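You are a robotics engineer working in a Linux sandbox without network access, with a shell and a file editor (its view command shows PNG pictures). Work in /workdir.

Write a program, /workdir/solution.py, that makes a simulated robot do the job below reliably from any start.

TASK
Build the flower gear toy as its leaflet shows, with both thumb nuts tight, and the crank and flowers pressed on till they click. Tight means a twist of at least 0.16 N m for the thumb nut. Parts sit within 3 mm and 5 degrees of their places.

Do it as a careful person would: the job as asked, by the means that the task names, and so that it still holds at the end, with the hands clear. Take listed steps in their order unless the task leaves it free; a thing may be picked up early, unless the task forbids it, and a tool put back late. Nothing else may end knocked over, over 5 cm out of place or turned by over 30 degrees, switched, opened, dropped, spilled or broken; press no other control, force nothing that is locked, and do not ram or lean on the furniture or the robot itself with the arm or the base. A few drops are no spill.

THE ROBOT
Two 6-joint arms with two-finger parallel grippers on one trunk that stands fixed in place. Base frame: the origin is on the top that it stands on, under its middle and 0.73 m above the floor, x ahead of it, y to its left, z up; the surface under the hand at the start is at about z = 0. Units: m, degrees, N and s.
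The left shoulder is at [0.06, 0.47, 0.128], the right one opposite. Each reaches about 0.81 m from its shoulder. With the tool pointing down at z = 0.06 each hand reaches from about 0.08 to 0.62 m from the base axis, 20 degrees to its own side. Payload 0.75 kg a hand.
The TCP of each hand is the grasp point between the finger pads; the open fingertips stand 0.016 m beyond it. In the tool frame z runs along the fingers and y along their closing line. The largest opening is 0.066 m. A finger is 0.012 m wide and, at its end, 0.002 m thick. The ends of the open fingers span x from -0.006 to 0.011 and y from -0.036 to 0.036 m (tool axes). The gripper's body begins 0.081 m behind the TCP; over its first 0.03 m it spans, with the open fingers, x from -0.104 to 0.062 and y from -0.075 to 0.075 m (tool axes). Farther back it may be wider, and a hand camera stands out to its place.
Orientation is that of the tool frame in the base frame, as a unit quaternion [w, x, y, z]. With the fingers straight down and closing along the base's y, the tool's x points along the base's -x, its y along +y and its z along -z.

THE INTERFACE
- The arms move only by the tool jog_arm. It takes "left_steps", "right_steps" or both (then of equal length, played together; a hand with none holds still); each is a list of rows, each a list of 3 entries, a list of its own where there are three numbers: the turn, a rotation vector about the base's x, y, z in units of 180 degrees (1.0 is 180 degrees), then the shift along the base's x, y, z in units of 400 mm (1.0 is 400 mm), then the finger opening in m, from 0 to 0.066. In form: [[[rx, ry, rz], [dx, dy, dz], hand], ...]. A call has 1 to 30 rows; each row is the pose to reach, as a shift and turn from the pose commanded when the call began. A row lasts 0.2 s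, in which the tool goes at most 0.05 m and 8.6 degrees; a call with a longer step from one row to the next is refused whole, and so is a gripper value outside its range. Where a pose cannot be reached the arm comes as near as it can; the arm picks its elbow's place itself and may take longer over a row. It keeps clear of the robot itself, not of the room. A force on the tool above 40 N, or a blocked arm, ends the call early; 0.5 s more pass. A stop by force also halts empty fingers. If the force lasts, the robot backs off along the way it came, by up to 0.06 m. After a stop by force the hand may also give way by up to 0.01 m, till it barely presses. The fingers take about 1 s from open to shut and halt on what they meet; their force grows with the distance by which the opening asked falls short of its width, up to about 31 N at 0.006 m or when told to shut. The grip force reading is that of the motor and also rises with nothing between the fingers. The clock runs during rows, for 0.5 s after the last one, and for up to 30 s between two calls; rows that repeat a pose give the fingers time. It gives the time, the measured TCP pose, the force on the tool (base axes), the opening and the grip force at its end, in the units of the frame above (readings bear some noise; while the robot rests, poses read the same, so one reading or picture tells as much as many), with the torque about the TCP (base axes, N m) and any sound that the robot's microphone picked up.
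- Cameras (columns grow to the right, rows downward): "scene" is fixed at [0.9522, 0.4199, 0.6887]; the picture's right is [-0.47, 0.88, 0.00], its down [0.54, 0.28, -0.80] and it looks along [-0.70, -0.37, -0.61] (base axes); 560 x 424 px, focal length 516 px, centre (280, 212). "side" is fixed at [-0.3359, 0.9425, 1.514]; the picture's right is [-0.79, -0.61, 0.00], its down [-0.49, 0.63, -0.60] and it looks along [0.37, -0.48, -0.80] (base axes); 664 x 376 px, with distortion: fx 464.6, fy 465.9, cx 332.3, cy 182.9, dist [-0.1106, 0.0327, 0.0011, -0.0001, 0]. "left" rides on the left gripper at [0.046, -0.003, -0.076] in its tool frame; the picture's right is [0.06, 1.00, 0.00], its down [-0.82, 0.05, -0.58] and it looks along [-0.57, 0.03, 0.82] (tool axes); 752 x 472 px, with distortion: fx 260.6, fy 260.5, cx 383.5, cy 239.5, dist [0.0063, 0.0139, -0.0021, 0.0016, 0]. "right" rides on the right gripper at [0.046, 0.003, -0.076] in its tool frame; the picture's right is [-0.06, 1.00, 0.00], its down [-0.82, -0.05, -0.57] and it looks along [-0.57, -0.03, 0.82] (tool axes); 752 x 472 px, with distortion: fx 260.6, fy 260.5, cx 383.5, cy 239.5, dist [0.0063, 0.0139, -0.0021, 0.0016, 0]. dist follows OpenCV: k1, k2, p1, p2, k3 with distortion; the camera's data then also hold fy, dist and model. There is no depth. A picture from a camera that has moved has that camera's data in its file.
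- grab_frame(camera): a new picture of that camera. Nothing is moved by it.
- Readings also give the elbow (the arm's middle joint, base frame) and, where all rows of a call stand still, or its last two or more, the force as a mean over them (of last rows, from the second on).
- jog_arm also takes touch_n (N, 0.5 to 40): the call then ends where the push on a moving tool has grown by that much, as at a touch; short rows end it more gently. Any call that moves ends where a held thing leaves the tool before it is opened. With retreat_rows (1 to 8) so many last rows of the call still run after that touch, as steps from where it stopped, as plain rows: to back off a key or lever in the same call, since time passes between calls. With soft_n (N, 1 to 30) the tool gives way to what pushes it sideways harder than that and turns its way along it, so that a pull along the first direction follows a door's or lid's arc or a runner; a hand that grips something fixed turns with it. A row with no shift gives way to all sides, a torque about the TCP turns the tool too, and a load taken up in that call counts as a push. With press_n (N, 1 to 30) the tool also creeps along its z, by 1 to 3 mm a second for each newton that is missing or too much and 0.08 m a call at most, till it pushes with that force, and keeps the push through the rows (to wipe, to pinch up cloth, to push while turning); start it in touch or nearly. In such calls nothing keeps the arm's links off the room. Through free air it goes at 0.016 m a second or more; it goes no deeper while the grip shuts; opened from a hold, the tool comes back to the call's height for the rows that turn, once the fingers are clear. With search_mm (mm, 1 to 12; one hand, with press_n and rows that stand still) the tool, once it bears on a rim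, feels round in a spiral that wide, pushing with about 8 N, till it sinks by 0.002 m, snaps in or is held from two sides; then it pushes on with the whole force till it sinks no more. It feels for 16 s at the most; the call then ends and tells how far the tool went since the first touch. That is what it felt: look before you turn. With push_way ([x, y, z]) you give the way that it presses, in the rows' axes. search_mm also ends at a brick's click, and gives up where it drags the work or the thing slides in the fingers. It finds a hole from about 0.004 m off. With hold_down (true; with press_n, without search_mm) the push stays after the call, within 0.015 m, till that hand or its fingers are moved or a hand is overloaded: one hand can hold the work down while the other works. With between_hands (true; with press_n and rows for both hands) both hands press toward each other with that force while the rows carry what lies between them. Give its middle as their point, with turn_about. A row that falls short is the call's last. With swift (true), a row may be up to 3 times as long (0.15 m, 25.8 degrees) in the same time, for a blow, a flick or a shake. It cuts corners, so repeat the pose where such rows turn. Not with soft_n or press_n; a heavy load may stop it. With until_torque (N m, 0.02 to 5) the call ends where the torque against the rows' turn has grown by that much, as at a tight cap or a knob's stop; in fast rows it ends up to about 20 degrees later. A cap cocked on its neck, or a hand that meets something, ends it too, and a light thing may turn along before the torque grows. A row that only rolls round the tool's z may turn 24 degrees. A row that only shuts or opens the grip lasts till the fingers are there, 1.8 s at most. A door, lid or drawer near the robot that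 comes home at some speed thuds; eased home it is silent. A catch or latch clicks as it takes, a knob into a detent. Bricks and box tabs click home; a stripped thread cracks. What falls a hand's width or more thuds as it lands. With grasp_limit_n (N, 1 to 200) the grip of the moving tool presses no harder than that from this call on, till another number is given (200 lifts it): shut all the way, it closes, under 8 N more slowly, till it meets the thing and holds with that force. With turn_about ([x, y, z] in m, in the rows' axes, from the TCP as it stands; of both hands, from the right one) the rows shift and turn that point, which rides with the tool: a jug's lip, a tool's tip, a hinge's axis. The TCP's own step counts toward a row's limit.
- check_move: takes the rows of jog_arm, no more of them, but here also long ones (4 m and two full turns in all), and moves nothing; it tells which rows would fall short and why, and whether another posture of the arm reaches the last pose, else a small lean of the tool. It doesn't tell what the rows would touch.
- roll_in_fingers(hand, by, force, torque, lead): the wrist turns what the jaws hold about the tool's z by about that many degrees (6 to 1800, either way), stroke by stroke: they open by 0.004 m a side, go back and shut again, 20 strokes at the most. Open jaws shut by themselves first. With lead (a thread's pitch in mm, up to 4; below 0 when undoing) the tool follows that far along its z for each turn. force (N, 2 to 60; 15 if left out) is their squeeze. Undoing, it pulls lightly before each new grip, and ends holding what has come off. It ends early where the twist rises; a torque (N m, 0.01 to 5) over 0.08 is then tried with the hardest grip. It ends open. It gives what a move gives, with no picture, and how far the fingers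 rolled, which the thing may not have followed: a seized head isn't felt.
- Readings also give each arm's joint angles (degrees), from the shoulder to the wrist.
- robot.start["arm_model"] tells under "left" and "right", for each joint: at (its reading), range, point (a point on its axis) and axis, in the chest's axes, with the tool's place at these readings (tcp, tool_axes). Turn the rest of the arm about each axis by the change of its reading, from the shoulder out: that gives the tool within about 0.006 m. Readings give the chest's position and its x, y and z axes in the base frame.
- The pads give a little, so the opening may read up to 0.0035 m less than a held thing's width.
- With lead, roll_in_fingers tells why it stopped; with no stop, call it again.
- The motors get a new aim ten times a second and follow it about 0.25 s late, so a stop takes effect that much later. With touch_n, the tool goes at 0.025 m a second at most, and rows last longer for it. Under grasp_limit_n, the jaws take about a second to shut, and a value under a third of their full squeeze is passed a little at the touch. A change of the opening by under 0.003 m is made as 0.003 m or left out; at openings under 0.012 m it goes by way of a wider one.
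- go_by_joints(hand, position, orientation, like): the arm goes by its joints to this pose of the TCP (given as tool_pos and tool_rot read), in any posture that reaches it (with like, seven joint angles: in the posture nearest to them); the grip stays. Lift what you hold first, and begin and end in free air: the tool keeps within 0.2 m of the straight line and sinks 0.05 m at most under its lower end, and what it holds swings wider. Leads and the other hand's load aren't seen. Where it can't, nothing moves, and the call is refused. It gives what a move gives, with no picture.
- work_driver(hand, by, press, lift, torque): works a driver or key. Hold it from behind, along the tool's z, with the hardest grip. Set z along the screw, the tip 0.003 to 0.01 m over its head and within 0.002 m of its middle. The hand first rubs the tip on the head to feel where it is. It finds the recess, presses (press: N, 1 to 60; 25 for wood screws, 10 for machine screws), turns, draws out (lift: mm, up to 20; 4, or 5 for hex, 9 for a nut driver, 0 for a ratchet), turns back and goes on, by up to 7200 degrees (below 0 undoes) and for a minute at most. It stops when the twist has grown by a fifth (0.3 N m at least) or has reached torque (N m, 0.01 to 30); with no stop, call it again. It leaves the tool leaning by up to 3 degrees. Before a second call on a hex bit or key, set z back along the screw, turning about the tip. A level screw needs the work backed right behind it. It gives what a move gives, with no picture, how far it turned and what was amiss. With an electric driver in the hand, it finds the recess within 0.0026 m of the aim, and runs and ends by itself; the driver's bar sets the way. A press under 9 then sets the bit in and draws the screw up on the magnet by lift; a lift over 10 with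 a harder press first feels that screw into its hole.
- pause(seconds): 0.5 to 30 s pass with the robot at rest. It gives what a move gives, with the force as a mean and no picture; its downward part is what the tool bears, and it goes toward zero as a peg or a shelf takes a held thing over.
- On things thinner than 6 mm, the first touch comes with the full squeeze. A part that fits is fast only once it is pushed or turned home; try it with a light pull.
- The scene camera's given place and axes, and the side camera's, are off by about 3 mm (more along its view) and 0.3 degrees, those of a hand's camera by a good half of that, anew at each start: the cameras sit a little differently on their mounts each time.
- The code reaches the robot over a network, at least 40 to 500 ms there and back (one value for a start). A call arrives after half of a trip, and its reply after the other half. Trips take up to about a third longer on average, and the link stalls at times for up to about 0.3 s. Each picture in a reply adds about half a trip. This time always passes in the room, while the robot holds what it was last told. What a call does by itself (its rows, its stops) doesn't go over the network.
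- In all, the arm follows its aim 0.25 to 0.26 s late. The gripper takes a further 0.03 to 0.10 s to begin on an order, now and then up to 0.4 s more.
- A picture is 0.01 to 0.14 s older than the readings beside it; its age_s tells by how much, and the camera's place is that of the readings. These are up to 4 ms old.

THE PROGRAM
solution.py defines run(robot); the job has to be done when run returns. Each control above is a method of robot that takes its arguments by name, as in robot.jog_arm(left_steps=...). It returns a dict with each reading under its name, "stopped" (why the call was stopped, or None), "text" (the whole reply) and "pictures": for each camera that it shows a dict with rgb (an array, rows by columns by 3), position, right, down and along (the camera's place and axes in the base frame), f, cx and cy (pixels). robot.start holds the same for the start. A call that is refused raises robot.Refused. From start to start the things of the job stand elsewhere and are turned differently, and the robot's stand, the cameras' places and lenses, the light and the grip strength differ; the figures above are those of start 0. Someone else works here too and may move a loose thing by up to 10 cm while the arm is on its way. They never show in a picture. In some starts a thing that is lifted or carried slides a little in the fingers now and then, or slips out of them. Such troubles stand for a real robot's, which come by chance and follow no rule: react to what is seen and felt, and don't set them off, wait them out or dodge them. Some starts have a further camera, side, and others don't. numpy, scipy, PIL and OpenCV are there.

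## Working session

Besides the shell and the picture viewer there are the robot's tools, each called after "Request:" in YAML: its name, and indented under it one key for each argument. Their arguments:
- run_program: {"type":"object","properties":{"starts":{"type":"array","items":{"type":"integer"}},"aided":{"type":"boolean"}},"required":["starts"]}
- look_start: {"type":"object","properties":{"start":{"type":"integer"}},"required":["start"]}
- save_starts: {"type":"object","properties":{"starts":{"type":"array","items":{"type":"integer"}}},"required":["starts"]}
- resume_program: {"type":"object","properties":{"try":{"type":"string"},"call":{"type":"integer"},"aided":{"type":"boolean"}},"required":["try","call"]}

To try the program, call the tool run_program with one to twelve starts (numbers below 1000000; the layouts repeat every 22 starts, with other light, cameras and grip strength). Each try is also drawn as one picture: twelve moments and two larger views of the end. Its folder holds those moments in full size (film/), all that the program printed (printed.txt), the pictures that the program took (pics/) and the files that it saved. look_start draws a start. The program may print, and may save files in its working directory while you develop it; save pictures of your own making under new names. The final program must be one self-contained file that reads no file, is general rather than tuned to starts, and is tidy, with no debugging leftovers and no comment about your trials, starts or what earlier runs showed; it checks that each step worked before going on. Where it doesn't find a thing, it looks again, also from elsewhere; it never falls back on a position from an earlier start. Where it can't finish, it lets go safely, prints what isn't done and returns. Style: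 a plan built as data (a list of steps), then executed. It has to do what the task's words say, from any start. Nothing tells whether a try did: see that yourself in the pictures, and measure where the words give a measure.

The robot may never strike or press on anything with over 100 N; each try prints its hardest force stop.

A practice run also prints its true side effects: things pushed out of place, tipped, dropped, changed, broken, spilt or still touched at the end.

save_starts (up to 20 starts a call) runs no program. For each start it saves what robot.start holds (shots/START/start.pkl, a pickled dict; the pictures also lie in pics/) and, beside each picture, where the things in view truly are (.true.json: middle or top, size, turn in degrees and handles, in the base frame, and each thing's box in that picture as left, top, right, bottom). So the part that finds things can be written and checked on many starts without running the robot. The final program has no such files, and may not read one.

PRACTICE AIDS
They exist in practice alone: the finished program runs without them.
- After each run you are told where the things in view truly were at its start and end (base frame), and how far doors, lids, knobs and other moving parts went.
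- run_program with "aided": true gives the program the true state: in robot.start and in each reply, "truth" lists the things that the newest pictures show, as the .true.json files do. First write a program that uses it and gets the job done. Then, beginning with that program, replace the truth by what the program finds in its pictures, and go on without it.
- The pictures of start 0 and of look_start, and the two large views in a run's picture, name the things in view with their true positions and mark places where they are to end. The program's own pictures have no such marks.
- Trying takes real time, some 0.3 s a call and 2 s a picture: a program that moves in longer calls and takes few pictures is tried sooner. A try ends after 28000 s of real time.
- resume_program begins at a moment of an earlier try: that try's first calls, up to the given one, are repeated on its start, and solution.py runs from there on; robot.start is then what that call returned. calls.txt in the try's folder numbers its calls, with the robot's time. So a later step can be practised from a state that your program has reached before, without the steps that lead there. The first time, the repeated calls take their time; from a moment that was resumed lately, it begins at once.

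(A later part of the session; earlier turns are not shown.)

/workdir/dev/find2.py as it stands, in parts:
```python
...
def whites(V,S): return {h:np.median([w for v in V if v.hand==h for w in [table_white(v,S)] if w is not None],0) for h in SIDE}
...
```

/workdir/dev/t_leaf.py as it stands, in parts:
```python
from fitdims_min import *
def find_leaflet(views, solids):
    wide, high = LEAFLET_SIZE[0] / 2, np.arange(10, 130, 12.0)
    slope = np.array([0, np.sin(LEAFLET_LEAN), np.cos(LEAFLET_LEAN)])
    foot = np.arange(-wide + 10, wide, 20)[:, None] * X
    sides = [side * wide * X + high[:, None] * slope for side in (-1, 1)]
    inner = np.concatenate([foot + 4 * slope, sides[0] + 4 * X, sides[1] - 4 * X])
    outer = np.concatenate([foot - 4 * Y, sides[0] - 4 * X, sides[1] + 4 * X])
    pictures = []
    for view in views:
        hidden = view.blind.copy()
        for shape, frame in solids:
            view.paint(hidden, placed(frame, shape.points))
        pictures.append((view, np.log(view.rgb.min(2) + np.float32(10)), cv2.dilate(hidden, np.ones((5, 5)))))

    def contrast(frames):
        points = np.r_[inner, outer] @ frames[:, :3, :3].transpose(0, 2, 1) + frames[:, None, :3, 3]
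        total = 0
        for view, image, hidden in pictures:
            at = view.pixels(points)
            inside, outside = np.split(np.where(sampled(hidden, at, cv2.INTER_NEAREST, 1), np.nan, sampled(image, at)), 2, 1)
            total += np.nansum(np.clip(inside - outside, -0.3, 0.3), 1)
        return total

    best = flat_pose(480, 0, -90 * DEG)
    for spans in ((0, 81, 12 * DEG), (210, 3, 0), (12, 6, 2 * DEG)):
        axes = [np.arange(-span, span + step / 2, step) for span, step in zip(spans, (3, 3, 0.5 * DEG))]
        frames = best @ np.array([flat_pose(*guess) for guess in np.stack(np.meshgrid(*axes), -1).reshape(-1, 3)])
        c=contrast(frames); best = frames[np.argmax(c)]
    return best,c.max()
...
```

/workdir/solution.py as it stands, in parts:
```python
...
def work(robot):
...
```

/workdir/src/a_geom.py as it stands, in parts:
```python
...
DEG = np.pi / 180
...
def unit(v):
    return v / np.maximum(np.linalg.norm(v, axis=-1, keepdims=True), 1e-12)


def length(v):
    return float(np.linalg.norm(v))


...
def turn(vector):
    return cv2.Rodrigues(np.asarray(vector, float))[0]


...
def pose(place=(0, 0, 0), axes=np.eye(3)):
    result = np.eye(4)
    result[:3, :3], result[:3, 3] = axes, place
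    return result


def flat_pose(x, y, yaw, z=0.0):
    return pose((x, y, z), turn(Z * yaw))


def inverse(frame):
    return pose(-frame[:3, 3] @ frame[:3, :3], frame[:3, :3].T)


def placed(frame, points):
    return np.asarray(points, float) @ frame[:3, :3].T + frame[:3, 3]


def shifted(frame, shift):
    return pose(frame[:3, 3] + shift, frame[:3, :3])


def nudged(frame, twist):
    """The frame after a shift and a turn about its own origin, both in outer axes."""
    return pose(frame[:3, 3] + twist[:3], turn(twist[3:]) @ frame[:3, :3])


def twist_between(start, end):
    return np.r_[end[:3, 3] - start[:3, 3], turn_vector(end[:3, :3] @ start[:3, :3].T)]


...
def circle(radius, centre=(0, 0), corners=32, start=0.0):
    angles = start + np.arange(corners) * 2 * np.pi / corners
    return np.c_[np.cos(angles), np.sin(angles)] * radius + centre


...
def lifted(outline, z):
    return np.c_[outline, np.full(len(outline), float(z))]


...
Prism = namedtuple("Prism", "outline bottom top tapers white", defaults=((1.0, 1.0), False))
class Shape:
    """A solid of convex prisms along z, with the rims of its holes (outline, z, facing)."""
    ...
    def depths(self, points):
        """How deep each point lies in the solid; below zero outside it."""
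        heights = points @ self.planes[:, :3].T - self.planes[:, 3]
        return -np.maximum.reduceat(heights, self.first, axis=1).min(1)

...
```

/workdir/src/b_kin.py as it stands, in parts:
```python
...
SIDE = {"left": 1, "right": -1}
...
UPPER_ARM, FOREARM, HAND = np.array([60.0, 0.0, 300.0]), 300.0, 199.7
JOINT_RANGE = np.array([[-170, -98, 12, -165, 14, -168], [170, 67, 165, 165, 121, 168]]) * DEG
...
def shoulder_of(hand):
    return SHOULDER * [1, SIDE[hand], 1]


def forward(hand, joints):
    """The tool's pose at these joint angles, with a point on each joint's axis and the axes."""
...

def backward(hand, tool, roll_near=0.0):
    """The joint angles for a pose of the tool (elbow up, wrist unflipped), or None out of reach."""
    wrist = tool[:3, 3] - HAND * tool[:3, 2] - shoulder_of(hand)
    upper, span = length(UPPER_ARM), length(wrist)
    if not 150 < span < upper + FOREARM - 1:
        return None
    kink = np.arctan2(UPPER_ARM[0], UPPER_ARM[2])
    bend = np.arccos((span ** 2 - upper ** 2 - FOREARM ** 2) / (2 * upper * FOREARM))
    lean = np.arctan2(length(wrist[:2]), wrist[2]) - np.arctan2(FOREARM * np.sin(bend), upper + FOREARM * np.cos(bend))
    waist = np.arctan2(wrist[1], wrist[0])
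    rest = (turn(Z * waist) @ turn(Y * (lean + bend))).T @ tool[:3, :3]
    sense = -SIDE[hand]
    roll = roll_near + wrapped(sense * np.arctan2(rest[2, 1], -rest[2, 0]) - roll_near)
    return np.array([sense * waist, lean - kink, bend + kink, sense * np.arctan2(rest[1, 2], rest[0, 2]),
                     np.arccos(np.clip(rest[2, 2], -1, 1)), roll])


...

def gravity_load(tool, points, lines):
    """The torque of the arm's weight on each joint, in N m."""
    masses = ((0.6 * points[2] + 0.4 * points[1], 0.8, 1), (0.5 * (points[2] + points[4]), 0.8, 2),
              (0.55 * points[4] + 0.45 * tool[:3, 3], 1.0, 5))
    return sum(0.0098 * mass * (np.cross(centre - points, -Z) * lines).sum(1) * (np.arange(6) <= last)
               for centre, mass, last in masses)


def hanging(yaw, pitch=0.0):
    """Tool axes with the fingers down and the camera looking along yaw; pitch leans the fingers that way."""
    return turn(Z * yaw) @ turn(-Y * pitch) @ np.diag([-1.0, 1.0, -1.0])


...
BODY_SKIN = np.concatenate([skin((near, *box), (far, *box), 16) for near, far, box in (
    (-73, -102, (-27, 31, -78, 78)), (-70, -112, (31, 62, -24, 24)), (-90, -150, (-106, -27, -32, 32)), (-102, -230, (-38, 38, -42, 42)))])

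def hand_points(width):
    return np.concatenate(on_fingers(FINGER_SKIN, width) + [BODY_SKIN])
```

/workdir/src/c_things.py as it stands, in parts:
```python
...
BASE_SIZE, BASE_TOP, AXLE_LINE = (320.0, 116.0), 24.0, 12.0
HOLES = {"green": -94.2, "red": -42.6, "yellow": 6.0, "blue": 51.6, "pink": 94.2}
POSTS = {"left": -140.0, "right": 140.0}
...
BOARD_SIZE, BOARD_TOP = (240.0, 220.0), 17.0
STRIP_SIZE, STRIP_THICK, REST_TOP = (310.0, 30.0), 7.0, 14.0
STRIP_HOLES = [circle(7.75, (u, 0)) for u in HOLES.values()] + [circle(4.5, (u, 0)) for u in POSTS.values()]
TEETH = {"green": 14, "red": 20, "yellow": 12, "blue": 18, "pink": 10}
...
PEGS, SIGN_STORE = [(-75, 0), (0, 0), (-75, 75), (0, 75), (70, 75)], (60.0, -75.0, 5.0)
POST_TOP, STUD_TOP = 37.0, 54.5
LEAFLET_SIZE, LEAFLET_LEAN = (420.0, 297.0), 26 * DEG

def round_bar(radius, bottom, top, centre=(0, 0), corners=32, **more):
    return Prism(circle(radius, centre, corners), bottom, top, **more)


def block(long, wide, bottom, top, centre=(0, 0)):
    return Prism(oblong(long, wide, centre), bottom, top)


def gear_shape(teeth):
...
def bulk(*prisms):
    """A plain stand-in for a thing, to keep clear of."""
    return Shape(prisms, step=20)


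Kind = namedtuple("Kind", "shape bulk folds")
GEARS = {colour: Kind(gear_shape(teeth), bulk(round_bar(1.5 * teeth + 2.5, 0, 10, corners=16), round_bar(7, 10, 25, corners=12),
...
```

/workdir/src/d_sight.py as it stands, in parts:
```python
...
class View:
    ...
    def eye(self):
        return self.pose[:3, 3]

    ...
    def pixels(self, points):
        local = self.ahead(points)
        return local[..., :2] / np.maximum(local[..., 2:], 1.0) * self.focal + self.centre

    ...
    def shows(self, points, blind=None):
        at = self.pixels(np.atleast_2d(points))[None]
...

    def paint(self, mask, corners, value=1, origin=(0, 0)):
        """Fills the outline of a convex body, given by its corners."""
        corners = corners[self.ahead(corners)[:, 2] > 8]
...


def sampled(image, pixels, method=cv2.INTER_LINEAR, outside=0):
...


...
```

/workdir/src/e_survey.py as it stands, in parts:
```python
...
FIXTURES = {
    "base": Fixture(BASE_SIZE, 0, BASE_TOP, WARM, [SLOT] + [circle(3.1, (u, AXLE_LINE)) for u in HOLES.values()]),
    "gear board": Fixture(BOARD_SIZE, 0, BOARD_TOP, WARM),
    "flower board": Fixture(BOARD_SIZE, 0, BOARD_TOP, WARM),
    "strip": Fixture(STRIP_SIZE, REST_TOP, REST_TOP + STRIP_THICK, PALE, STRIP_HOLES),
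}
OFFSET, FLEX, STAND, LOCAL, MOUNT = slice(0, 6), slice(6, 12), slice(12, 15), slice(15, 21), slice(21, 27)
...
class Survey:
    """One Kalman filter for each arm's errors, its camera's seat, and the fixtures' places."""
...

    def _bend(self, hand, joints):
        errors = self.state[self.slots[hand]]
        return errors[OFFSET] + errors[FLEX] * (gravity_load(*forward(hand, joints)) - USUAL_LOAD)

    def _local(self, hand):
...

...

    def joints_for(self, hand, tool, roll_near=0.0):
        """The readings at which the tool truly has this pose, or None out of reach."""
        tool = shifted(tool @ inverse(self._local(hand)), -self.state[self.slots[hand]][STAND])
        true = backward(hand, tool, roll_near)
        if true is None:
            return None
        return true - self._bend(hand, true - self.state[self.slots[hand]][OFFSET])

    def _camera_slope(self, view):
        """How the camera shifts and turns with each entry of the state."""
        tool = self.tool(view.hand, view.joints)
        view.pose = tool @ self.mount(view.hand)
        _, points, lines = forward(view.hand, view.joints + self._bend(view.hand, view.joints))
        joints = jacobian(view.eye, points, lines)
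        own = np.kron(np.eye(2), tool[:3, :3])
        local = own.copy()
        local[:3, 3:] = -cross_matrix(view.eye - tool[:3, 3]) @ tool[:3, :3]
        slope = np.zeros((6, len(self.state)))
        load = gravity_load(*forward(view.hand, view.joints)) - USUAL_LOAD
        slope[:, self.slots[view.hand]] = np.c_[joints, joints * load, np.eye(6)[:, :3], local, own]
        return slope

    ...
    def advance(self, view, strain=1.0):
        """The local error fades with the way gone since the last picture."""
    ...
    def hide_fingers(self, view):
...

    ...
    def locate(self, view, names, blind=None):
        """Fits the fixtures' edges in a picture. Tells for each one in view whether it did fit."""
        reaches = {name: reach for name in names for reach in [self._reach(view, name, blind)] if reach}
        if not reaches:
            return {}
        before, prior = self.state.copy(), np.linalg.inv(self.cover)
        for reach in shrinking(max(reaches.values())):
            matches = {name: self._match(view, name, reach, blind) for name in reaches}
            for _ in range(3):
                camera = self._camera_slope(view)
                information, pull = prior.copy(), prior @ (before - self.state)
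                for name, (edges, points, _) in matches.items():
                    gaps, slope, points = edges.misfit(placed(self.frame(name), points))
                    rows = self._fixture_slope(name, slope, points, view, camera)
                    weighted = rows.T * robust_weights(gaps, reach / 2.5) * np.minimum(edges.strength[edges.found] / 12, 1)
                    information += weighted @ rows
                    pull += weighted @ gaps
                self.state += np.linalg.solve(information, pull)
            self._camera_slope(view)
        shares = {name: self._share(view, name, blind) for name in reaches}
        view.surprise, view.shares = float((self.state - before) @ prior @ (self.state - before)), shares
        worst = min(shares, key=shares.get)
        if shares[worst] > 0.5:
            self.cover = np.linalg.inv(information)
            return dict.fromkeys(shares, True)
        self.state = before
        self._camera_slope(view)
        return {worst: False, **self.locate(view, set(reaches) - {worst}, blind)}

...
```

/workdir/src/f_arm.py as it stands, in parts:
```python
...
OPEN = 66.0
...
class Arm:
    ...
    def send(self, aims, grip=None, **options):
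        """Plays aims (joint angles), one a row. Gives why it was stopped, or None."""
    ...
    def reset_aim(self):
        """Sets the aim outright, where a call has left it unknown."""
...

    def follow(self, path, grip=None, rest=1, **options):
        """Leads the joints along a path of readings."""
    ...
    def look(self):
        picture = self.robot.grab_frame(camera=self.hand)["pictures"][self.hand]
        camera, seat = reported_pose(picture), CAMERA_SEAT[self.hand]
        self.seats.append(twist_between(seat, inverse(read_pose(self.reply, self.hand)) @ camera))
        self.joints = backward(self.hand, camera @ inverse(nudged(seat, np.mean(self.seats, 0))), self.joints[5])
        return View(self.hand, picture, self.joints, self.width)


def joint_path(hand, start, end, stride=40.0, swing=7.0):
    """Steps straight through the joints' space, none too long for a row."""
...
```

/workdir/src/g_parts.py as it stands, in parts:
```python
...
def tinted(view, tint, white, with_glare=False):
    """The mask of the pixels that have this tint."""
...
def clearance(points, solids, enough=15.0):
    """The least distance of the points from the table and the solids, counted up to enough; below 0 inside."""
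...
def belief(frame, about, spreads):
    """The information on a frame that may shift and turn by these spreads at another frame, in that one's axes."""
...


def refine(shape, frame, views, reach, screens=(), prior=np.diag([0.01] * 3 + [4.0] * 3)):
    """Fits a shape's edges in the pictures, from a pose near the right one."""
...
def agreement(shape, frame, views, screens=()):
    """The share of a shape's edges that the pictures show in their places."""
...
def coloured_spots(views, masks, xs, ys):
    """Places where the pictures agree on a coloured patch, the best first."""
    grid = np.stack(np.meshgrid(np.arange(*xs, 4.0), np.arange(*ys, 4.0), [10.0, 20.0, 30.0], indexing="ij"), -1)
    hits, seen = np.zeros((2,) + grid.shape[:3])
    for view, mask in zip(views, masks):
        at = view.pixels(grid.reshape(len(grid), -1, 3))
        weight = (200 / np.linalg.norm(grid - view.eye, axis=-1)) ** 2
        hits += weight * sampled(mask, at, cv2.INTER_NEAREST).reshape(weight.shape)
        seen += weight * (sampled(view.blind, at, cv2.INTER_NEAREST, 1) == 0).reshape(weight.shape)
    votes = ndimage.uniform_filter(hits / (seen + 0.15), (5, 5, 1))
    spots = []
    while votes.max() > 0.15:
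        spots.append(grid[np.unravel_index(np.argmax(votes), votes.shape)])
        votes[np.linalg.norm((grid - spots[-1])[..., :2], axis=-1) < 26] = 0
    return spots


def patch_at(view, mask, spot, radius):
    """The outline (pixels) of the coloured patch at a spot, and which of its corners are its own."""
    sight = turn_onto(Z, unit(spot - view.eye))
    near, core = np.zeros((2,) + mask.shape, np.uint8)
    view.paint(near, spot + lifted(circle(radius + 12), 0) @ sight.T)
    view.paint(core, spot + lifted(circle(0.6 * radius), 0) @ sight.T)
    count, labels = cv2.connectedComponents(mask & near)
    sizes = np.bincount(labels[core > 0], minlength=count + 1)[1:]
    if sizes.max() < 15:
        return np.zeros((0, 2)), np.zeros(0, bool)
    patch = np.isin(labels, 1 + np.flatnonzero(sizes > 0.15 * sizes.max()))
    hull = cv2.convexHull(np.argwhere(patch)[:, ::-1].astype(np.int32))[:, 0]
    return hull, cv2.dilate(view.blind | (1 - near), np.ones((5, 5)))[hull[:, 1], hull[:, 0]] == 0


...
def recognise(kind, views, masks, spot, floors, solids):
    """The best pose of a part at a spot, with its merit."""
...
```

View /workdir/tmp/a.png

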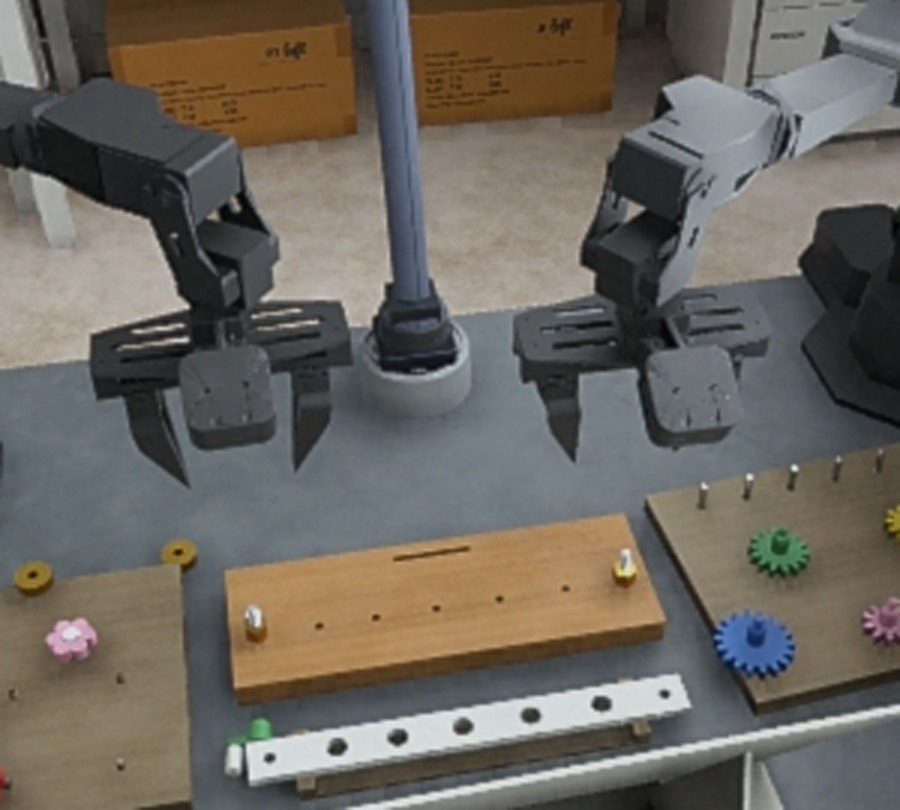

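```bash
cd /workdir; python3 - <<'E'
p='src/b_kin.py'; s=open(p).read()
a=s.index("def backward"); b=s.index("def gravity_load")
s=s[:a]+'''def backward(hand, tool):
    """The joint angles for one or many poses of the tool (elbow up, wrist unflipped); NaN out of reach."""
    wrist = tool[..., :3, 3] - HAND * tool[..., :3, 2] - shoulder_of(hand)
    upper, span = length(UPPER_ARM), np.linalg.norm(wrist, axis=-1)
    span = np.where((span > 150) & (span < upper + FOREARM - 1), span, np.nan)
    kink = np.arctan2(UPPER_ARM[0], UPPER_ARM[2])
    bend = np.arccos((span ** 2 - upper ** 2 - FOREARM ** 2) / (2 * upper * FOREARM))
    lean = np.arccos(wrist[..., 2] / span) - np.arctan2(FOREARM * np.sin(bend), upper + FOREARM * np.cos(bend))
    outward = unit(wrist * [1, 1, 0])
    cos, sin = np.cos(lean + bend)[..., None], np.sin(lean + bend)[..., None]
    rest = np.stack([cos * outward - sin * Z, outward[..., [1, 0, 2]] * [-1, 1, 0], sin * outward + cos * Z], -2) @ tool[..., :3, :3]
    sense = -SIDE[hand]
    return np.stack([sense * np.arctan2(wrist[..., 1], wrist[..., 0]), lean - kink, bend + kink,
                     sense * np.arctan2(rest[..., 1, 2], rest[..., 0, 2]), np.arccos(np.clip(rest[..., 2, 2], -1, 1)),
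                     sense * np.arctan2(rest[..., 2, 1], -rest[..., 2, 0])], -1)


def margins(joints):
    """How far each joint is from the nearer end of its range."""
    return np.minimum(joints - JOINT_RANGE[0], JOINT_RANGE[1] - joints)


def in_range(joints):
    return bool((margins(joints) > 0).all())


'''+s[b:]
s=s.replace('''(-73, -102, (-27, 31, -78, 78)), (-70, -112, (31, 62, -24, 24)), (-90, -150, (-106, -27, -32, 32)), (-102, -230, (-38, 38, -42, 42)))])''',
'''(-70, -105, (-30, 34, -81, 81)), (-67, -115, (34, 65, -27, 27)), (-87, -153, (-109, -30, -35, 35)),
    (-105, -235, (-42, 42, -46, 46)))])''')
open(p,'w').write(s)

p='src/e_survey.py'; s=open(p).read()
a=s.index("    def joints_for"); b=s.index("    def _camera_slope")
s=s[:a]+'''    def joints_for(self, hand, tool):
        """The readings at which the tool truly has this pose; NaN out of reach."""
        true = backward(hand, shifted(tool @ inverse(self._local(hand)), -self.state[self.slots[hand]][STAND]))
        return true if np.isnan(true).any() else true - self._bend(hand, true - self.offsets(hand))

'''+s[b:]
s=s.replace('''    def _bend(self''','''    def offsets(self, hand):
        return self.state[self.slots[hand]][OFFSET]

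    def _bend(self''')
s=s.replace("view.shares = float((self.state - before) @ prior @ (self.state - before)), shares\n","view.shares = float((self.state - before) @ prior @ (self.state - before)), shares  #dbg\n")
open(p,'w').write(s)

p='src/f_arm.py'; s=open(p).read()
s=s.replace("backward(self.hand, camera @ inverse(nudged(seat, np.mean(self.seats, 0))), self.joints[5])","backward(self.hand, camera @ inverse(nudged(seat, np.mean(self.seats, 0))))")
open(p,'w').write(s)

p='src/c_things.py'; s=open(p).read()
a=s.index("Kind = namedtuple")
s=s[:a]+'''# A hold: the point between the pads, the width there, the closing lines' angles, how far the fingertips pass the point.
Hold = namedtuple("Hold", "centre width lines reach")
# A kind of part: it looks the same after a turn of 1 / folds about its z. It lies still when tilted about its x by
# one of its rests, and it rights itself when let go at a tilt up to steady (None: it cannot stand).
Kind = namedtuple("Kind", "shape bulk folds holds rests steady", defaults=((), None))


def gear_kind(teeth):
    tips = 1.5 * teeth + 2.5
    return Kind(gear_shape(teeth), bulk(round_bar(tips, 0, 10, corners=16), round_bar(7, 10, 25, corners=12), round_bar(3.2, 25, 34, corners=8)),
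                teeth, [Hold((0, 0, 17.5), 14.0, (0, np.pi / teeth), 5.0), Hold((0, 0, 5), 2 * tips, (0,), 3.5)],
                (np.pi / 2 + np.arctan2(tips - 3.5, 23.5),), 38 * DEG)


GEARS = {colour: gear_kind(teeth) for colour, teeth in TEETH.items()}
FLOWER = Kind(Shape([round_bar(7.4, 0, 9.5), round_bar(9, 9.5, 18.7, corners=6), round_bar(6.4, 18.7, 22, tapers=(1, 0.78), white=True)]
                    + [round_bar(6, 9.5, 18.7, centre, 20) for centre in circle(10.7, corners=6)], [(circle(3.4), 0, -1)]),
              bulk(round_bar(7.4, 0, 9.5, corners=12), round_bar(17.6, 9.5, 18.7, corners=6), round_bar(6, 18.7, 22, corners=8)), 6,
              [Hold((0, 0, 14.1), 30.5, (30 * DEG,), 5.0), Hold((0, 0, 14.1), 33.4, (0,), 5.0), Hold((0, 0, 3), 14.8, (0, 30 * DEG), 2.0)],
              (90 * DEG,), 0.0)
CRANK_PRISMS = [round_bar(7.5, 0, 9), round_bar(9.5, 9, 18), block(21.1, 9.6, 11, 18, (10.55, 0)),
                round_bar(5.5, 18, 36, (16.4, 0), white=True)]
CRANK = Kind(Shape(CRANK_PRISMS, [(circle(3.4), 0, -1)]), bulk(*CRANK_PRISMS), 1,
             [Hold((16.4, 0, 28), 11.0, np.arange(12) * 30 * DEG, 4.0), Hold((0, 0, 13.5), 19.0, (90 * DEG, -90 * DEG), 4.0)],
             (90 * DEG, -90 * DEG))
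NUT_PRISMS = [round_bar(7, 0, 3), round_bar(14, 3, 13, corners=12, start=15 * DEG)]
NUT = Kind(Shape(NUT_PRISMS, [(circle(4), 0, -1), (circle(4), 13, 1)]), bulk(*NUT_PRISMS), 12,
           [Hold((0, 0, 8), 27.0, (0,), 4.0)], (90 * DEG,), 0.0)
AXLE = Kind(Shape([round_bar(3, 0, 0.6, tapers=(0.8, 1)), round_bar(3, 0.6, 33.4), round_bar(3, 33.4, 34, tapers=(1, 0.8))], step=0.7),
            bulk(round_bar(3, 0, 34, corners=8)), 24, [Hold((0, 0, 24), 6.0, (0,), 5.0)])
SIGN = Kind(Shape([block(60, 4, 0, 42)]), bulk(block(60, 4, 0, 42)), 1, [Hold((0, 0, 32), 4.0, (90 * DEG, -90 * DEG), 6.0)])
STRIP = Kind(Shape([block(*STRIP_SIZE, 0, STRIP_THICK)], [(hole, STRIP_THICK, 1) for hole in STRIP_HOLES], step=2),
             bulk(block(*STRIP_SIZE, 0, STRIP_THICK)), 1, [Hold((0, 0, 4), 30.0, (90 * DEG, -90 * DEG), 4.0)])

SCENERY = {
    "base": bulk(block(*BASE_SIZE, 0, BASE_TOP), *[round_bar(radius, BASE_TOP, top, (u, AXLE_LINE), 12) for u in POSTS.values()
                                                   for radius, top in ((8, POST_TOP), (4, STUD_TOP))]),
    "gear board": bulk(block(*BOARD_SIZE, 0, BOARD_TOP)),
    "flower board": bulk(block(*BOARD_SIZE, 0, BOARD_TOP), *[round_bar(2.8, BOARD_TOP, 24, peg, 8) for peg in PEGS]),
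    "strip": bulk(block(*STRIP_SIZE, REST_TOP, REST_TOP + STRIP_THICK)),
}
REST = bulk(block(248, 50, 0, 3), *[block(12, 50, 3, REST_TOP, (u, 0)) for u in (-118, 118)])
LEAFLET = bulk(block(LEAFLET_SIZE[0] + 6, 40, -20, LEAFLET_SIZE[1], (0, 17)))
ROBOT_FEET = bulk(round_bar(48, 0, 90, corners=12), round_bar(25, 90, 900, corners=8),
                  *[round_bar(105, 0, 150, shoulder_of(hand)[:2], 12) for hand in SIDE])
'''
s=s.replace('''def round_bar(radius, bottom, top, centre=(0, 0), corners=32, **more):
    return Prism(circle(radius, centre, corners), bottom, top, **more)''','''def round_bar(radius, bottom, top, centre=(0, 0), corners=32, start=0.0, **more):
    return Prism(circle(radius, centre, corners, start), bottom, top, **more)''')
open(p,'w').write(s)

p='src/g_parts.py'; s=open(p).read()
a=s.index("    spots = []\n    while votes.max()"); b=s.index("def patch_at")
s=s[:a]+'''    peaks = (votes == ndimage.maximum_filter(votes, (9, 9, 5))) & (votes > 0.18)
    return list(grid[peaks][np.argsort(-votes[peaks])])


'''+s[b:]
s+='''

def find_leaflet(views, solids):
    """The leaflet's pose (the middle of its foot, z up its face), by the brightness within its rim."""
    wide, lean = LEAFLET_SIZE[0] / 2, pose(axes=turn(-X * LEAFLET_LEAN))
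    foot = np.arange(10 - wide, wide, 20)[:, None] * X
    rising = np.arange(10, 130, 12)[:, None] * lean[:3, 2]
    inner, outer = (np.r_[foot + beside, rising + half * X, rising - half * X]
                    for beside, half in ((4 * lean[:3, 2], wide - 4), (-4 * Y, wide + 4)))
    best = flat_pose(480, 0, -90 * DEG)
    for spans in ((0, 81, 12 * DEG), (210, 3, 0), (12, 6, 2 * DEG)):
        axes = [np.arange(-span, span + step / 2, step) for span, step in zip(spans, (3, 3, 0.5 * DEG))]
        frames = best @ np.array([flat_pose(*guess) for guess in np.stack(np.meshgrid(*axes), -1).reshape(-1, 3)])
        points = np.r_[inner, outer] @ frames[:, :3, :3].transpose(0, 2, 1) + frames[:, None, :3, 3]
        contrast = np.zeros(len(frames))
        for view in views:
            hidden, at = view.blind.copy(), view.pixels(points)
            for shape, frame in solids:
                view.paint(hidden, placed(frame, shape.corners[0]))
            shown = sampled(cv2.dilate(hidden, np.ones((5, 5))), at, cv2.INTER_NEAREST, 1) == 0
            inside, outside = np.split(np.where(shown, np.log(sampled(view.rgb, at).min(2) + 10.0), np.nan), 2, 1)
            contrast += np.nansum(np.clip(inside - outside, -0.3, 0.3), 1)
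        best = frames[np.argmax(contrast)]
    return best @ lean
'''
open(p,'w').write(s)
E
cat > src/h_bench.py <<'E'
from g_parts import *


# ---------------------------------------------------------------- what stands on the table

class Trouble(Exception):
    """Something that was tried did not work."""


class Part:
    """A part of the toy. Its pose is kept in the frame of the fixture that it sits in, if any."""

    def __init__(self, survey, name, kind, tint=None):
        self.survey, self.name, self.kind, self.tint = survey, name, kind, tint
        self.anchor = self.local = None

    def put(self, local, anchor=None):
        self.local, self.anchor = local, anchor

    @property
    def frame(self):
        return self.survey.frame(self.anchor) @ self.local if self.anchor else self.local

    @property
    def middle(self):
        return placed(self.frame, self.kind.shape.middle)


class Bench:
    """The fixtures and parts as last seen."""

    def __init__(self):
        self.survey = Survey()
        kinds = ([(f"{colour} axle", AXLE, None) for colour in HOLES] + [(f"{colour} gear", GEARS[colour], colour) for colour in HOLES]
                 + [(f"{colour} flower", FLOWER, colour) for colour in HOLES if colour != "green"]
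                 + [(f"{side} nut", NUT, "yellow") for side in POSTS]
                 + [("crank", CRANK, "green"), ("sign", SIGN, None), ("strip", STRIP, None)])
        self.parts = {name: Part(self.survey, name, kind, tint) for name, kind, tint in kinds}
        self.others = {"robot": (ROBOT_FEET, np.eye(4))}
        self.whites = {hand: [] for hand in SIDE}

    def seen_parts(self, *but):
        return [part for part in self.parts.values() if part.local is not None and part not in but]

    def fixtures(self):
        return [(SCENERY[name], self.survey.frame(name)) for name in sorted(self.survey.known - {"strip"})]

    def solids(self, *but):
        return self.fixtures() + list(self.others.values()) + [(part.kind.bulk, part.frame) for part in self.seen_parts(*but)]

    def near(self, place, reach, *but):
        return [(shape, frame) for shape, frame in self.solids(*but) if -shape.depths(placed(inverse(frame), [place]))[0] < reach]

    def floors(self, place, reach):
        """The heights of the table and of the flat tops within reach of a place."""
        return [0.0] + [FIXTURES[name].top for name in self.survey.known
                        if (np.abs(placed(inverse(self.survey.frame(name)), place)[:2]) < np.array(FIXTURES[name].size) / 2 + reach).all()]

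    def masks(self, views, tint, with_glare=False):
        """The patches of this tint that no known part accounts for."""
        masks = []
        for view in views:
            taken = np.zeros_like(view.blind)
            for part in self.seen_parts():
                for corners in part.kind.bulk.corners if part.tint == tint else ():
                    view.paint(taken, placed(part.frame, corners))
            white = np.median(self.whites[view.hand] or [np.ones(3)], 0)
            masks.append(tinted(view, tint, white, with_glare) & (1 - cv2.dilate(taken, np.ones((3, 3)))))
        return masks

    def identify(self, parts, views, spot):
        """Which of these parts (of one tint) lies at a spot: the merit, the part and its pose."""
        around = spot + lifted(circle(12, corners=4), 0)
        views = sorted((view for view in views if view.shows(around).all()), key=lambda view: length(view.eye - spot))[:4]
        if len(views) < 2:
            return 0.0, None, None
        masks, floors, solids = self.masks(views, parts[0].tint, True), self.floors(spot, 20), self.near(spot, 50)
        kinds = {id(part.kind): part for part in reversed(parts)}
        results = [(*recognise(part.kind, views, masks, spot, floors, solids), part) for part in kinds.values()]
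        worth, frame, part = max(results, key=lambda result: result[0])
        return worth, part, frame


# ---------------------------------------------------------------- a hand at work

CRUISE, PAD = 150.0, np.array([3.4, 0.0, 15.0])


def parked(hand):
    return pose((230, 340 * SIDE[hand], 210), hanging(0))


class Hand(Arm):
    def __init__(self, robot, hand, bench):
        super().__init__(robot, hand, bench.survey)
        self.bench = bench
        self.held = self.in_hand = None

    def take(self, reply):
        super().take(reply)
        self.carry()

    def carry(self):
        if getattr(self, "held", None):
            self.held.put(self.tool @ self.in_hand)

    def look(self, strain=1.0):
        """A picture, placed by the fixtures in it."""
        view = super().look()
        self.survey.advance(view, strain)
        self.survey.hide_fingers(view)
        self.carry()
        covered = np.zeros_like(view.blind)
        for part in self.bench.seen_parts():
            for corners in part.kind.bulk.corners if part.anchor != "strip" else ():
                view.paint(covered, placed(part.frame, corners))
        view.fits = self.survey.locate(view, sorted(self.survey.known), view.blind | cv2.dilate(covered, np.ones((7, 7))))
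        self.carry()
        log("  look", self.robot.n - 1, {n[:6]: ok for n, ok in view.fits.items()}, round(getattr(view, "surprise", -1), 1))  #dbg
        return view

    def line(self, end, step=30.0, start=None):
        """The joints' path along a straight line of the tool, or None where it can't be reached."""
        start = self.tool if start is None else start
        twist = twist_between(start, end)
        count = int(max(length(twist[:3]) / step, length(twist[3:]) / (6 * DEG))) + 1
        path = [self.joints_for(nudged(start, twist * (k + 1) / count)) for k in range(count)]
        return path if all((margins(joints) > -3 * DEG).all() for joints in path) else None

    def slide(self, end, step=30.0, grip=None, **options):
        path = self.line(end, step)
        if path is None:
            raise Trouble("a place is out of reach")
        if self.follow(path, grip, **options):
            self.reset_aim()
            raise Trouble("the hand was stopped: " + self.reply["stopped"])

    def body(self, width):
        """Points of the hand and of what it holds, in the tool's axes."""
        points = hand_points(width)
        return np.r_[points, placed(self.in_hand, self.held.kind.bulk.points)] if self.held else points

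    def overhead(self, tool):
        """The tool's pose as near to the cruising height as its reach allows."""
        inward = unit((shoulder_of(self.hand) - tool[:3, 3]) * [1, 1, 0])
        for rise in np.linspace(max(CRUISE - tool[2, 3], 0), 0, 5):
            for back in np.linspace(0, 0.6 * rise, 4):
                above = shifted(tool, rise * Z + back * inward)
                if (margins(self.joints_for(above)) > 4 * DEG).all():
                    return above
        return tool

    def routes(self, end):
        """Paths of the joints to a pose: straight if that is short, up and across, or by way of a drawn-in posture."""
        twist = twist_between(self.tool, end)
        if length(twist[:3]) < 130 and length(twist[3:]) < 50 * DEG and self.line(end):
            yield self.line(end)
        above = self.overhead(end)
        up, down = self.line(self.overhead(self.tool)), self.line(end, start=above)
        if up and down:
            first, last, home = up[-1], self.joints_for(above), self.joints_for(parked(self.hand))
            drawn_in = [np.r_[joints[0], home[1:5], joints[5]] for joints in (first, last)]
            for stops in ([last], [drawn_in[0], last], [drawn_in[1], last], drawn_in + [last],
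                          [drawn_in[0], np.r_[last[0], home[1:5], first[5]], drawn_in[1], last]):
                yield up + [joints for a, b in zip([first] + stops, stops) for joints in joint_path(self.hand, a, b)] + down

    def travel(self, end, grip=None):
        """Goes to a pose by the first route that is free."""
        solids, body = self.bench.solids(self.held), self.body(max(self.width, grip or 0))

        def room(joints):
            return clearance(placed(self.survey.tool(self.hand, joints), body), solids)

        needed = min(10.0, room(self.joints) - 1, clearance(placed(end, body), solids) - 1)
        for path in self.routes(end):
            if all(room(a + share * (b - a)) > needed for a, b in zip([self.joints] + path, path) for share in (0.5, 1)):
                if self.follow(path, grip):
                    self.reset_aim()
                    raise Trouble("the arm was stopped on its way: " + self.reply["stopped"])
                return
        raise Trouble("there is no free way to a place")

    def squeeze(self, grip, **options):
        self.send([self.aim], grip, **options)

    def study(self, view, part, spreads, reach, about=None):
        """The part's pose by one more picture, from the known one, and how well the picture agrees with it."""
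        screens = self.bench.near(part.middle, 50, part)
        prior = belief(part.frame, pose(part.middle) if about is None else about, spreads)
        frame = refine(part.kind.shape, part.frame, [view], reach, screens, prior)
        return frame, agreement(part.kind.shape, frame, [view], screens)
E
cat > src/i_plan.py <<'E'
from h_bench import *


# ---------------------------------------------------------------- choosing grips, and places to change them

Grip = namedtuple("Grip", "tool hold cost")
Leg = namedtuple("Leg", "hand grip start end opening outcome")
PITCHES = np.r_[np.arange(-170, 181, 10), 45, -45, 135, -135] * DEG
STEEPEST, BACK_OFF, LEG_COST = 57 * DEG, 30.0, 4.0
SPARE_PLACES = ((165, 0), (150, 190), (150, -190), (310, 290), (310, -320))


def spins(count):
    return np.array([flat_pose(0, 0, k * 2 * np.pi / count) for k in range(count)])


def backed(tool, distance=BACK_OFF):
    return shifted(tool, -distance * tool[:3, 2])


def grips_of(kind, known={}):
    """The poses of the tool, in the part's frame, at which only the pads touch the part."""
    if id(kind) not in known:
        known[id(kind)] = []
        for rank, hold in enumerate(kind.holds):
            points = hand_points(hold.width + 2)
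            for line in hold.lines if hold.width < OPEN - 5 else ():
                for pitch in PITCHES:
                    axes = hanging(line - np.pi / 2, pitch)
                    tool = pose(hold.centre - axes @ (PAD - hold.reach * Z), axes)
                    if all(kind.shape.depths(placed(backed(tool, back), points)).max() < -0.3 for back in (0, 8, 16)):
                        known[id(kind)].append(Grip(tool, hold, 0.5 * rank))
    return known[id(kind)]


def ease(hand, offsets, tools, leaning):
    """A cost for each of many poses of the tool: for its lean, and for joints near their ends; infinite out of reach."""
    tilts = np.arccos(np.clip(-tools[..., 2, 2], -1, 1))
    costs, fair = np.full(tilts.shape, np.inf), (tilts < STEEPEST) & (np.abs(tools[..., 2, 1]) < 0.6)
    there = tools[fair]
    before, above = there.copy(), there.copy()
    before[:, :3, 3] -= BACK_OFF * there[:, :3, 2]
    above[:, 2, 3] += BACK_OFF
    joints = backward(hand, np.array([there, before, above])) - offsets
    spare = margins(joints).min(0) / DEG
    cost = (np.square(np.maximum(16 - spare, 0) / 12).sum(1) + 0.15 * joints[0, :, 5] ** 2 + 3 * there[:, 2, 1] ** 2
            + leaning * (tilts[fair] / (30 * DEG)) ** 2)
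    costs[fair] = np.where((spare > 1).all(1), cost, np.inf)
    return costs


class Planner:
    """Finds the cheapest chain of carries that brings a part to one of its goal poses."""

    def __init__(self, bench, part, goals, fitters, leaning, failed=()):
        self.bench, self.part, self.kind, self.failed = bench, part, part.kind, failed
        self.grips, self.solids = grips_of(part.kind), bench.solids(part)
        self.goals, self.fitters, self.leaning = goals, fitters, leaning

    def resting(self, place, axes):
        return pose(np.r_[(place - axes @ self.kind.shape.middle)[:2], place[2] - (self.kind.shape.points @ axes[2]).min()], axes)

    def spare_places(self):
        """Free level places near the handy ones."""
        radius = self.kind.shape.radius + 12
        disc = lifted(np.r_[circle(radius, corners=16), circle(radius * 0.6, corners=12), circle(radius * 0.25, corners=4)], 0)
        shifts = sorted(((x, y, 0) for x in range(-75, 76, 15) for y in range(-105, 106, 15)), key=length)
        for handy in SPARE_PLACES:
            for place in np.array(shifts, float) + np.r_[handy, 0]:
                place[2] = max(self.bench.floors(place, -radius))
                if place[2] <= BOARD_TOP and clearance(disc + place + 5 * Z, self.solids) > 4.5 and not any(
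                        length((part.middle - place)[:2]) < radius + part.kind.shape.radius + 10
                        for part in self.bench.seen_parts(self.part) if part.kind is not STRIP):
                    yield place
                    break

    def stops(self):
        """Ways to lay the part down: the poses to let go at, the poses that it may then be taken from."""
        headings = spins(12)[:, :3, :3]
        for place in self.spare_places():
            if self.kind.steady is not None:
                standing = [self.resting(place, axes) for axes in spins(24)[:, :3, :3]]
                leaning = [self.resting(place, axes @ turn(X * tilt)) for axes in headings
                           for tilt in (self.kind.steady, -self.kind.steady) if tilt]
                yield standing + leaning, standing
            for rest in self.kind.rests:
                for axes in headings:
                    lying = self.resting(place, axes @ turn(X * rest)) @ spins(2 - self.kind.folds % 2)
                    yield lying, lying

    def table(self, frames, leaning=1.0, hands=SIDE):
        """The costs by pose of the part, hand and grip."""
        tools = np.array(frames)[:, None] @ np.array([grip.tool for grip in self.grips])
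        return np.stack([ease(hand, self.bench.survey.offsets(hand), tools, leaning) + (0 if hand in hands else np.inf)
                         for hand in SIDE], 1)

    def room(self, hand, tool, width, gaps):
        """The widest opening at which the hand has room at this pose, and a cost for how little that is."""
        _, joints, _ = forward(hand, backward(hand, tool))
        forearm = joints[2] + np.linspace(0, 1, 8)[:, None] * (joints[4] - joints[2])
        if clearance(forearm, self.solids, 50) < 45:
            return width, np.inf
        results = []
        for gap in gaps:
            points = hand_points(min(width + 2 * gap, OPEN))
            points = np.concatenate([placed(at, points) for at in (tool, backed(tool, 10), backed(tool), shifted(tool, 20 * Z))])
            free = clearance(points, self.solids, 5.0)
            results.append((0.15 * max(4 - free, 0) ** 2 + 0.3 * (gaps[0] - gap) if free > 0.7 else np.inf, min(width + 2 * gap, OPEN)))
            if free >= 3:
                break
        return min(results)[::-1]

    def chain(self, stops, limit=np.inf):
        """The first carry of the cheapest chain by way of these stops."""
        takes = [self.part.frame @ spins(self.kind.folds)] + [taken for _, taken in stops]
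        leaves = [left for left, _ in stops] + [self.goals]
        frames = [np.concatenate(group) for group in (takes, leaves)]
        taken_from, left_at = (np.repeat(np.arange(len(group)) + first, [len(poses) for poses in group])
                               for group, first in ((takes, 0), (leaves, 1)))
        costs = [self.table(frames[0]) + [grip.cost for grip in self.grips] + LEG_COST,
                 np.concatenate([self.table(left) for left in leaves[:-1]] + [self.table(self.goals, self.leaning, self.fitters)])]
        tools = frames[0][taken_from == 0][:, None] @ np.array([grip.tool for grip in self.grips])
        for tool in self.failed:
            alike = (np.abs(tools - tool)[..., :3, :3].max((2, 3)) < 0.3) & (np.abs(tools - tool)[..., :3, 3].max(2) < 8)
            costs[0][taken_from == 0] += 3.0 * alike[:, None]
        openings = {}
        for _ in range(1500):
            picks, places = (np.minimum.reduceat(cost, np.flatnonzero(np.diff(np.r_[-1, stop]))) for cost, stop
                             in zip(costs, (taken_from, left_at)))
            to_go = np.r_[np.full(len(picks), np.inf), 0]
            for _ in range(4):
                to_go[:-1] = (picks + (places + to_go[1:, None, None]).min(0)).min((1, 2))
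            if to_go[0] >= limit:
                return None
            onward, stop, steps = places + to_go[1:, None, None], 0, []
            while stop < len(picks):
                hand, grip = np.unravel_index(np.argmin(picks[stop] + onward.min(0)), picks.shape[1:])
                following = 1 + np.argmin(onward[:, hand, grip])
                for end, (stops_of, here) in enumerate(((taken_from, stop), (left_at, following))):
                    steps.append((end, np.argmin(np.where(stops_of == here, costs[end][:, hand, grip], np.inf)), hand, grip))
                stop = following
            unchecked = [step for step in steps if step not in openings]
            for end, row, hand, grip in unchecked:
                openings[end, row, hand, grip], cost = self.room(list(SIDE)[hand], frames[end][row] @ self.grips[grip].tool,
                                                                 self.grips[grip].hold.width, (4.0, 2.5) if end else (6.5, 4.5, 3.0))
                costs[end][row, hand, grip] += cost
            if not unchecked:
                (_, start, hand, grip), (_, end, _, _) = steps[:2]
                log("  plan %.1f" % to_go[0], len(steps) // 2, "legs, checks", len(openings))  #dbg
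                outcome = None if len(steps) == 2 else takes[left_at[end]][0]
                return Leg(list(SIDE)[hand], self.grips[grip], frames[0][start], frames[1][end],
                           (openings[steps[0]], openings[steps[1]]), outcome)
        return None

    def first_leg(self):
        return self.chain([], 2 * LEG_COST) or self.chain(list(self.stops()))
E
```

```text
(no output)
```

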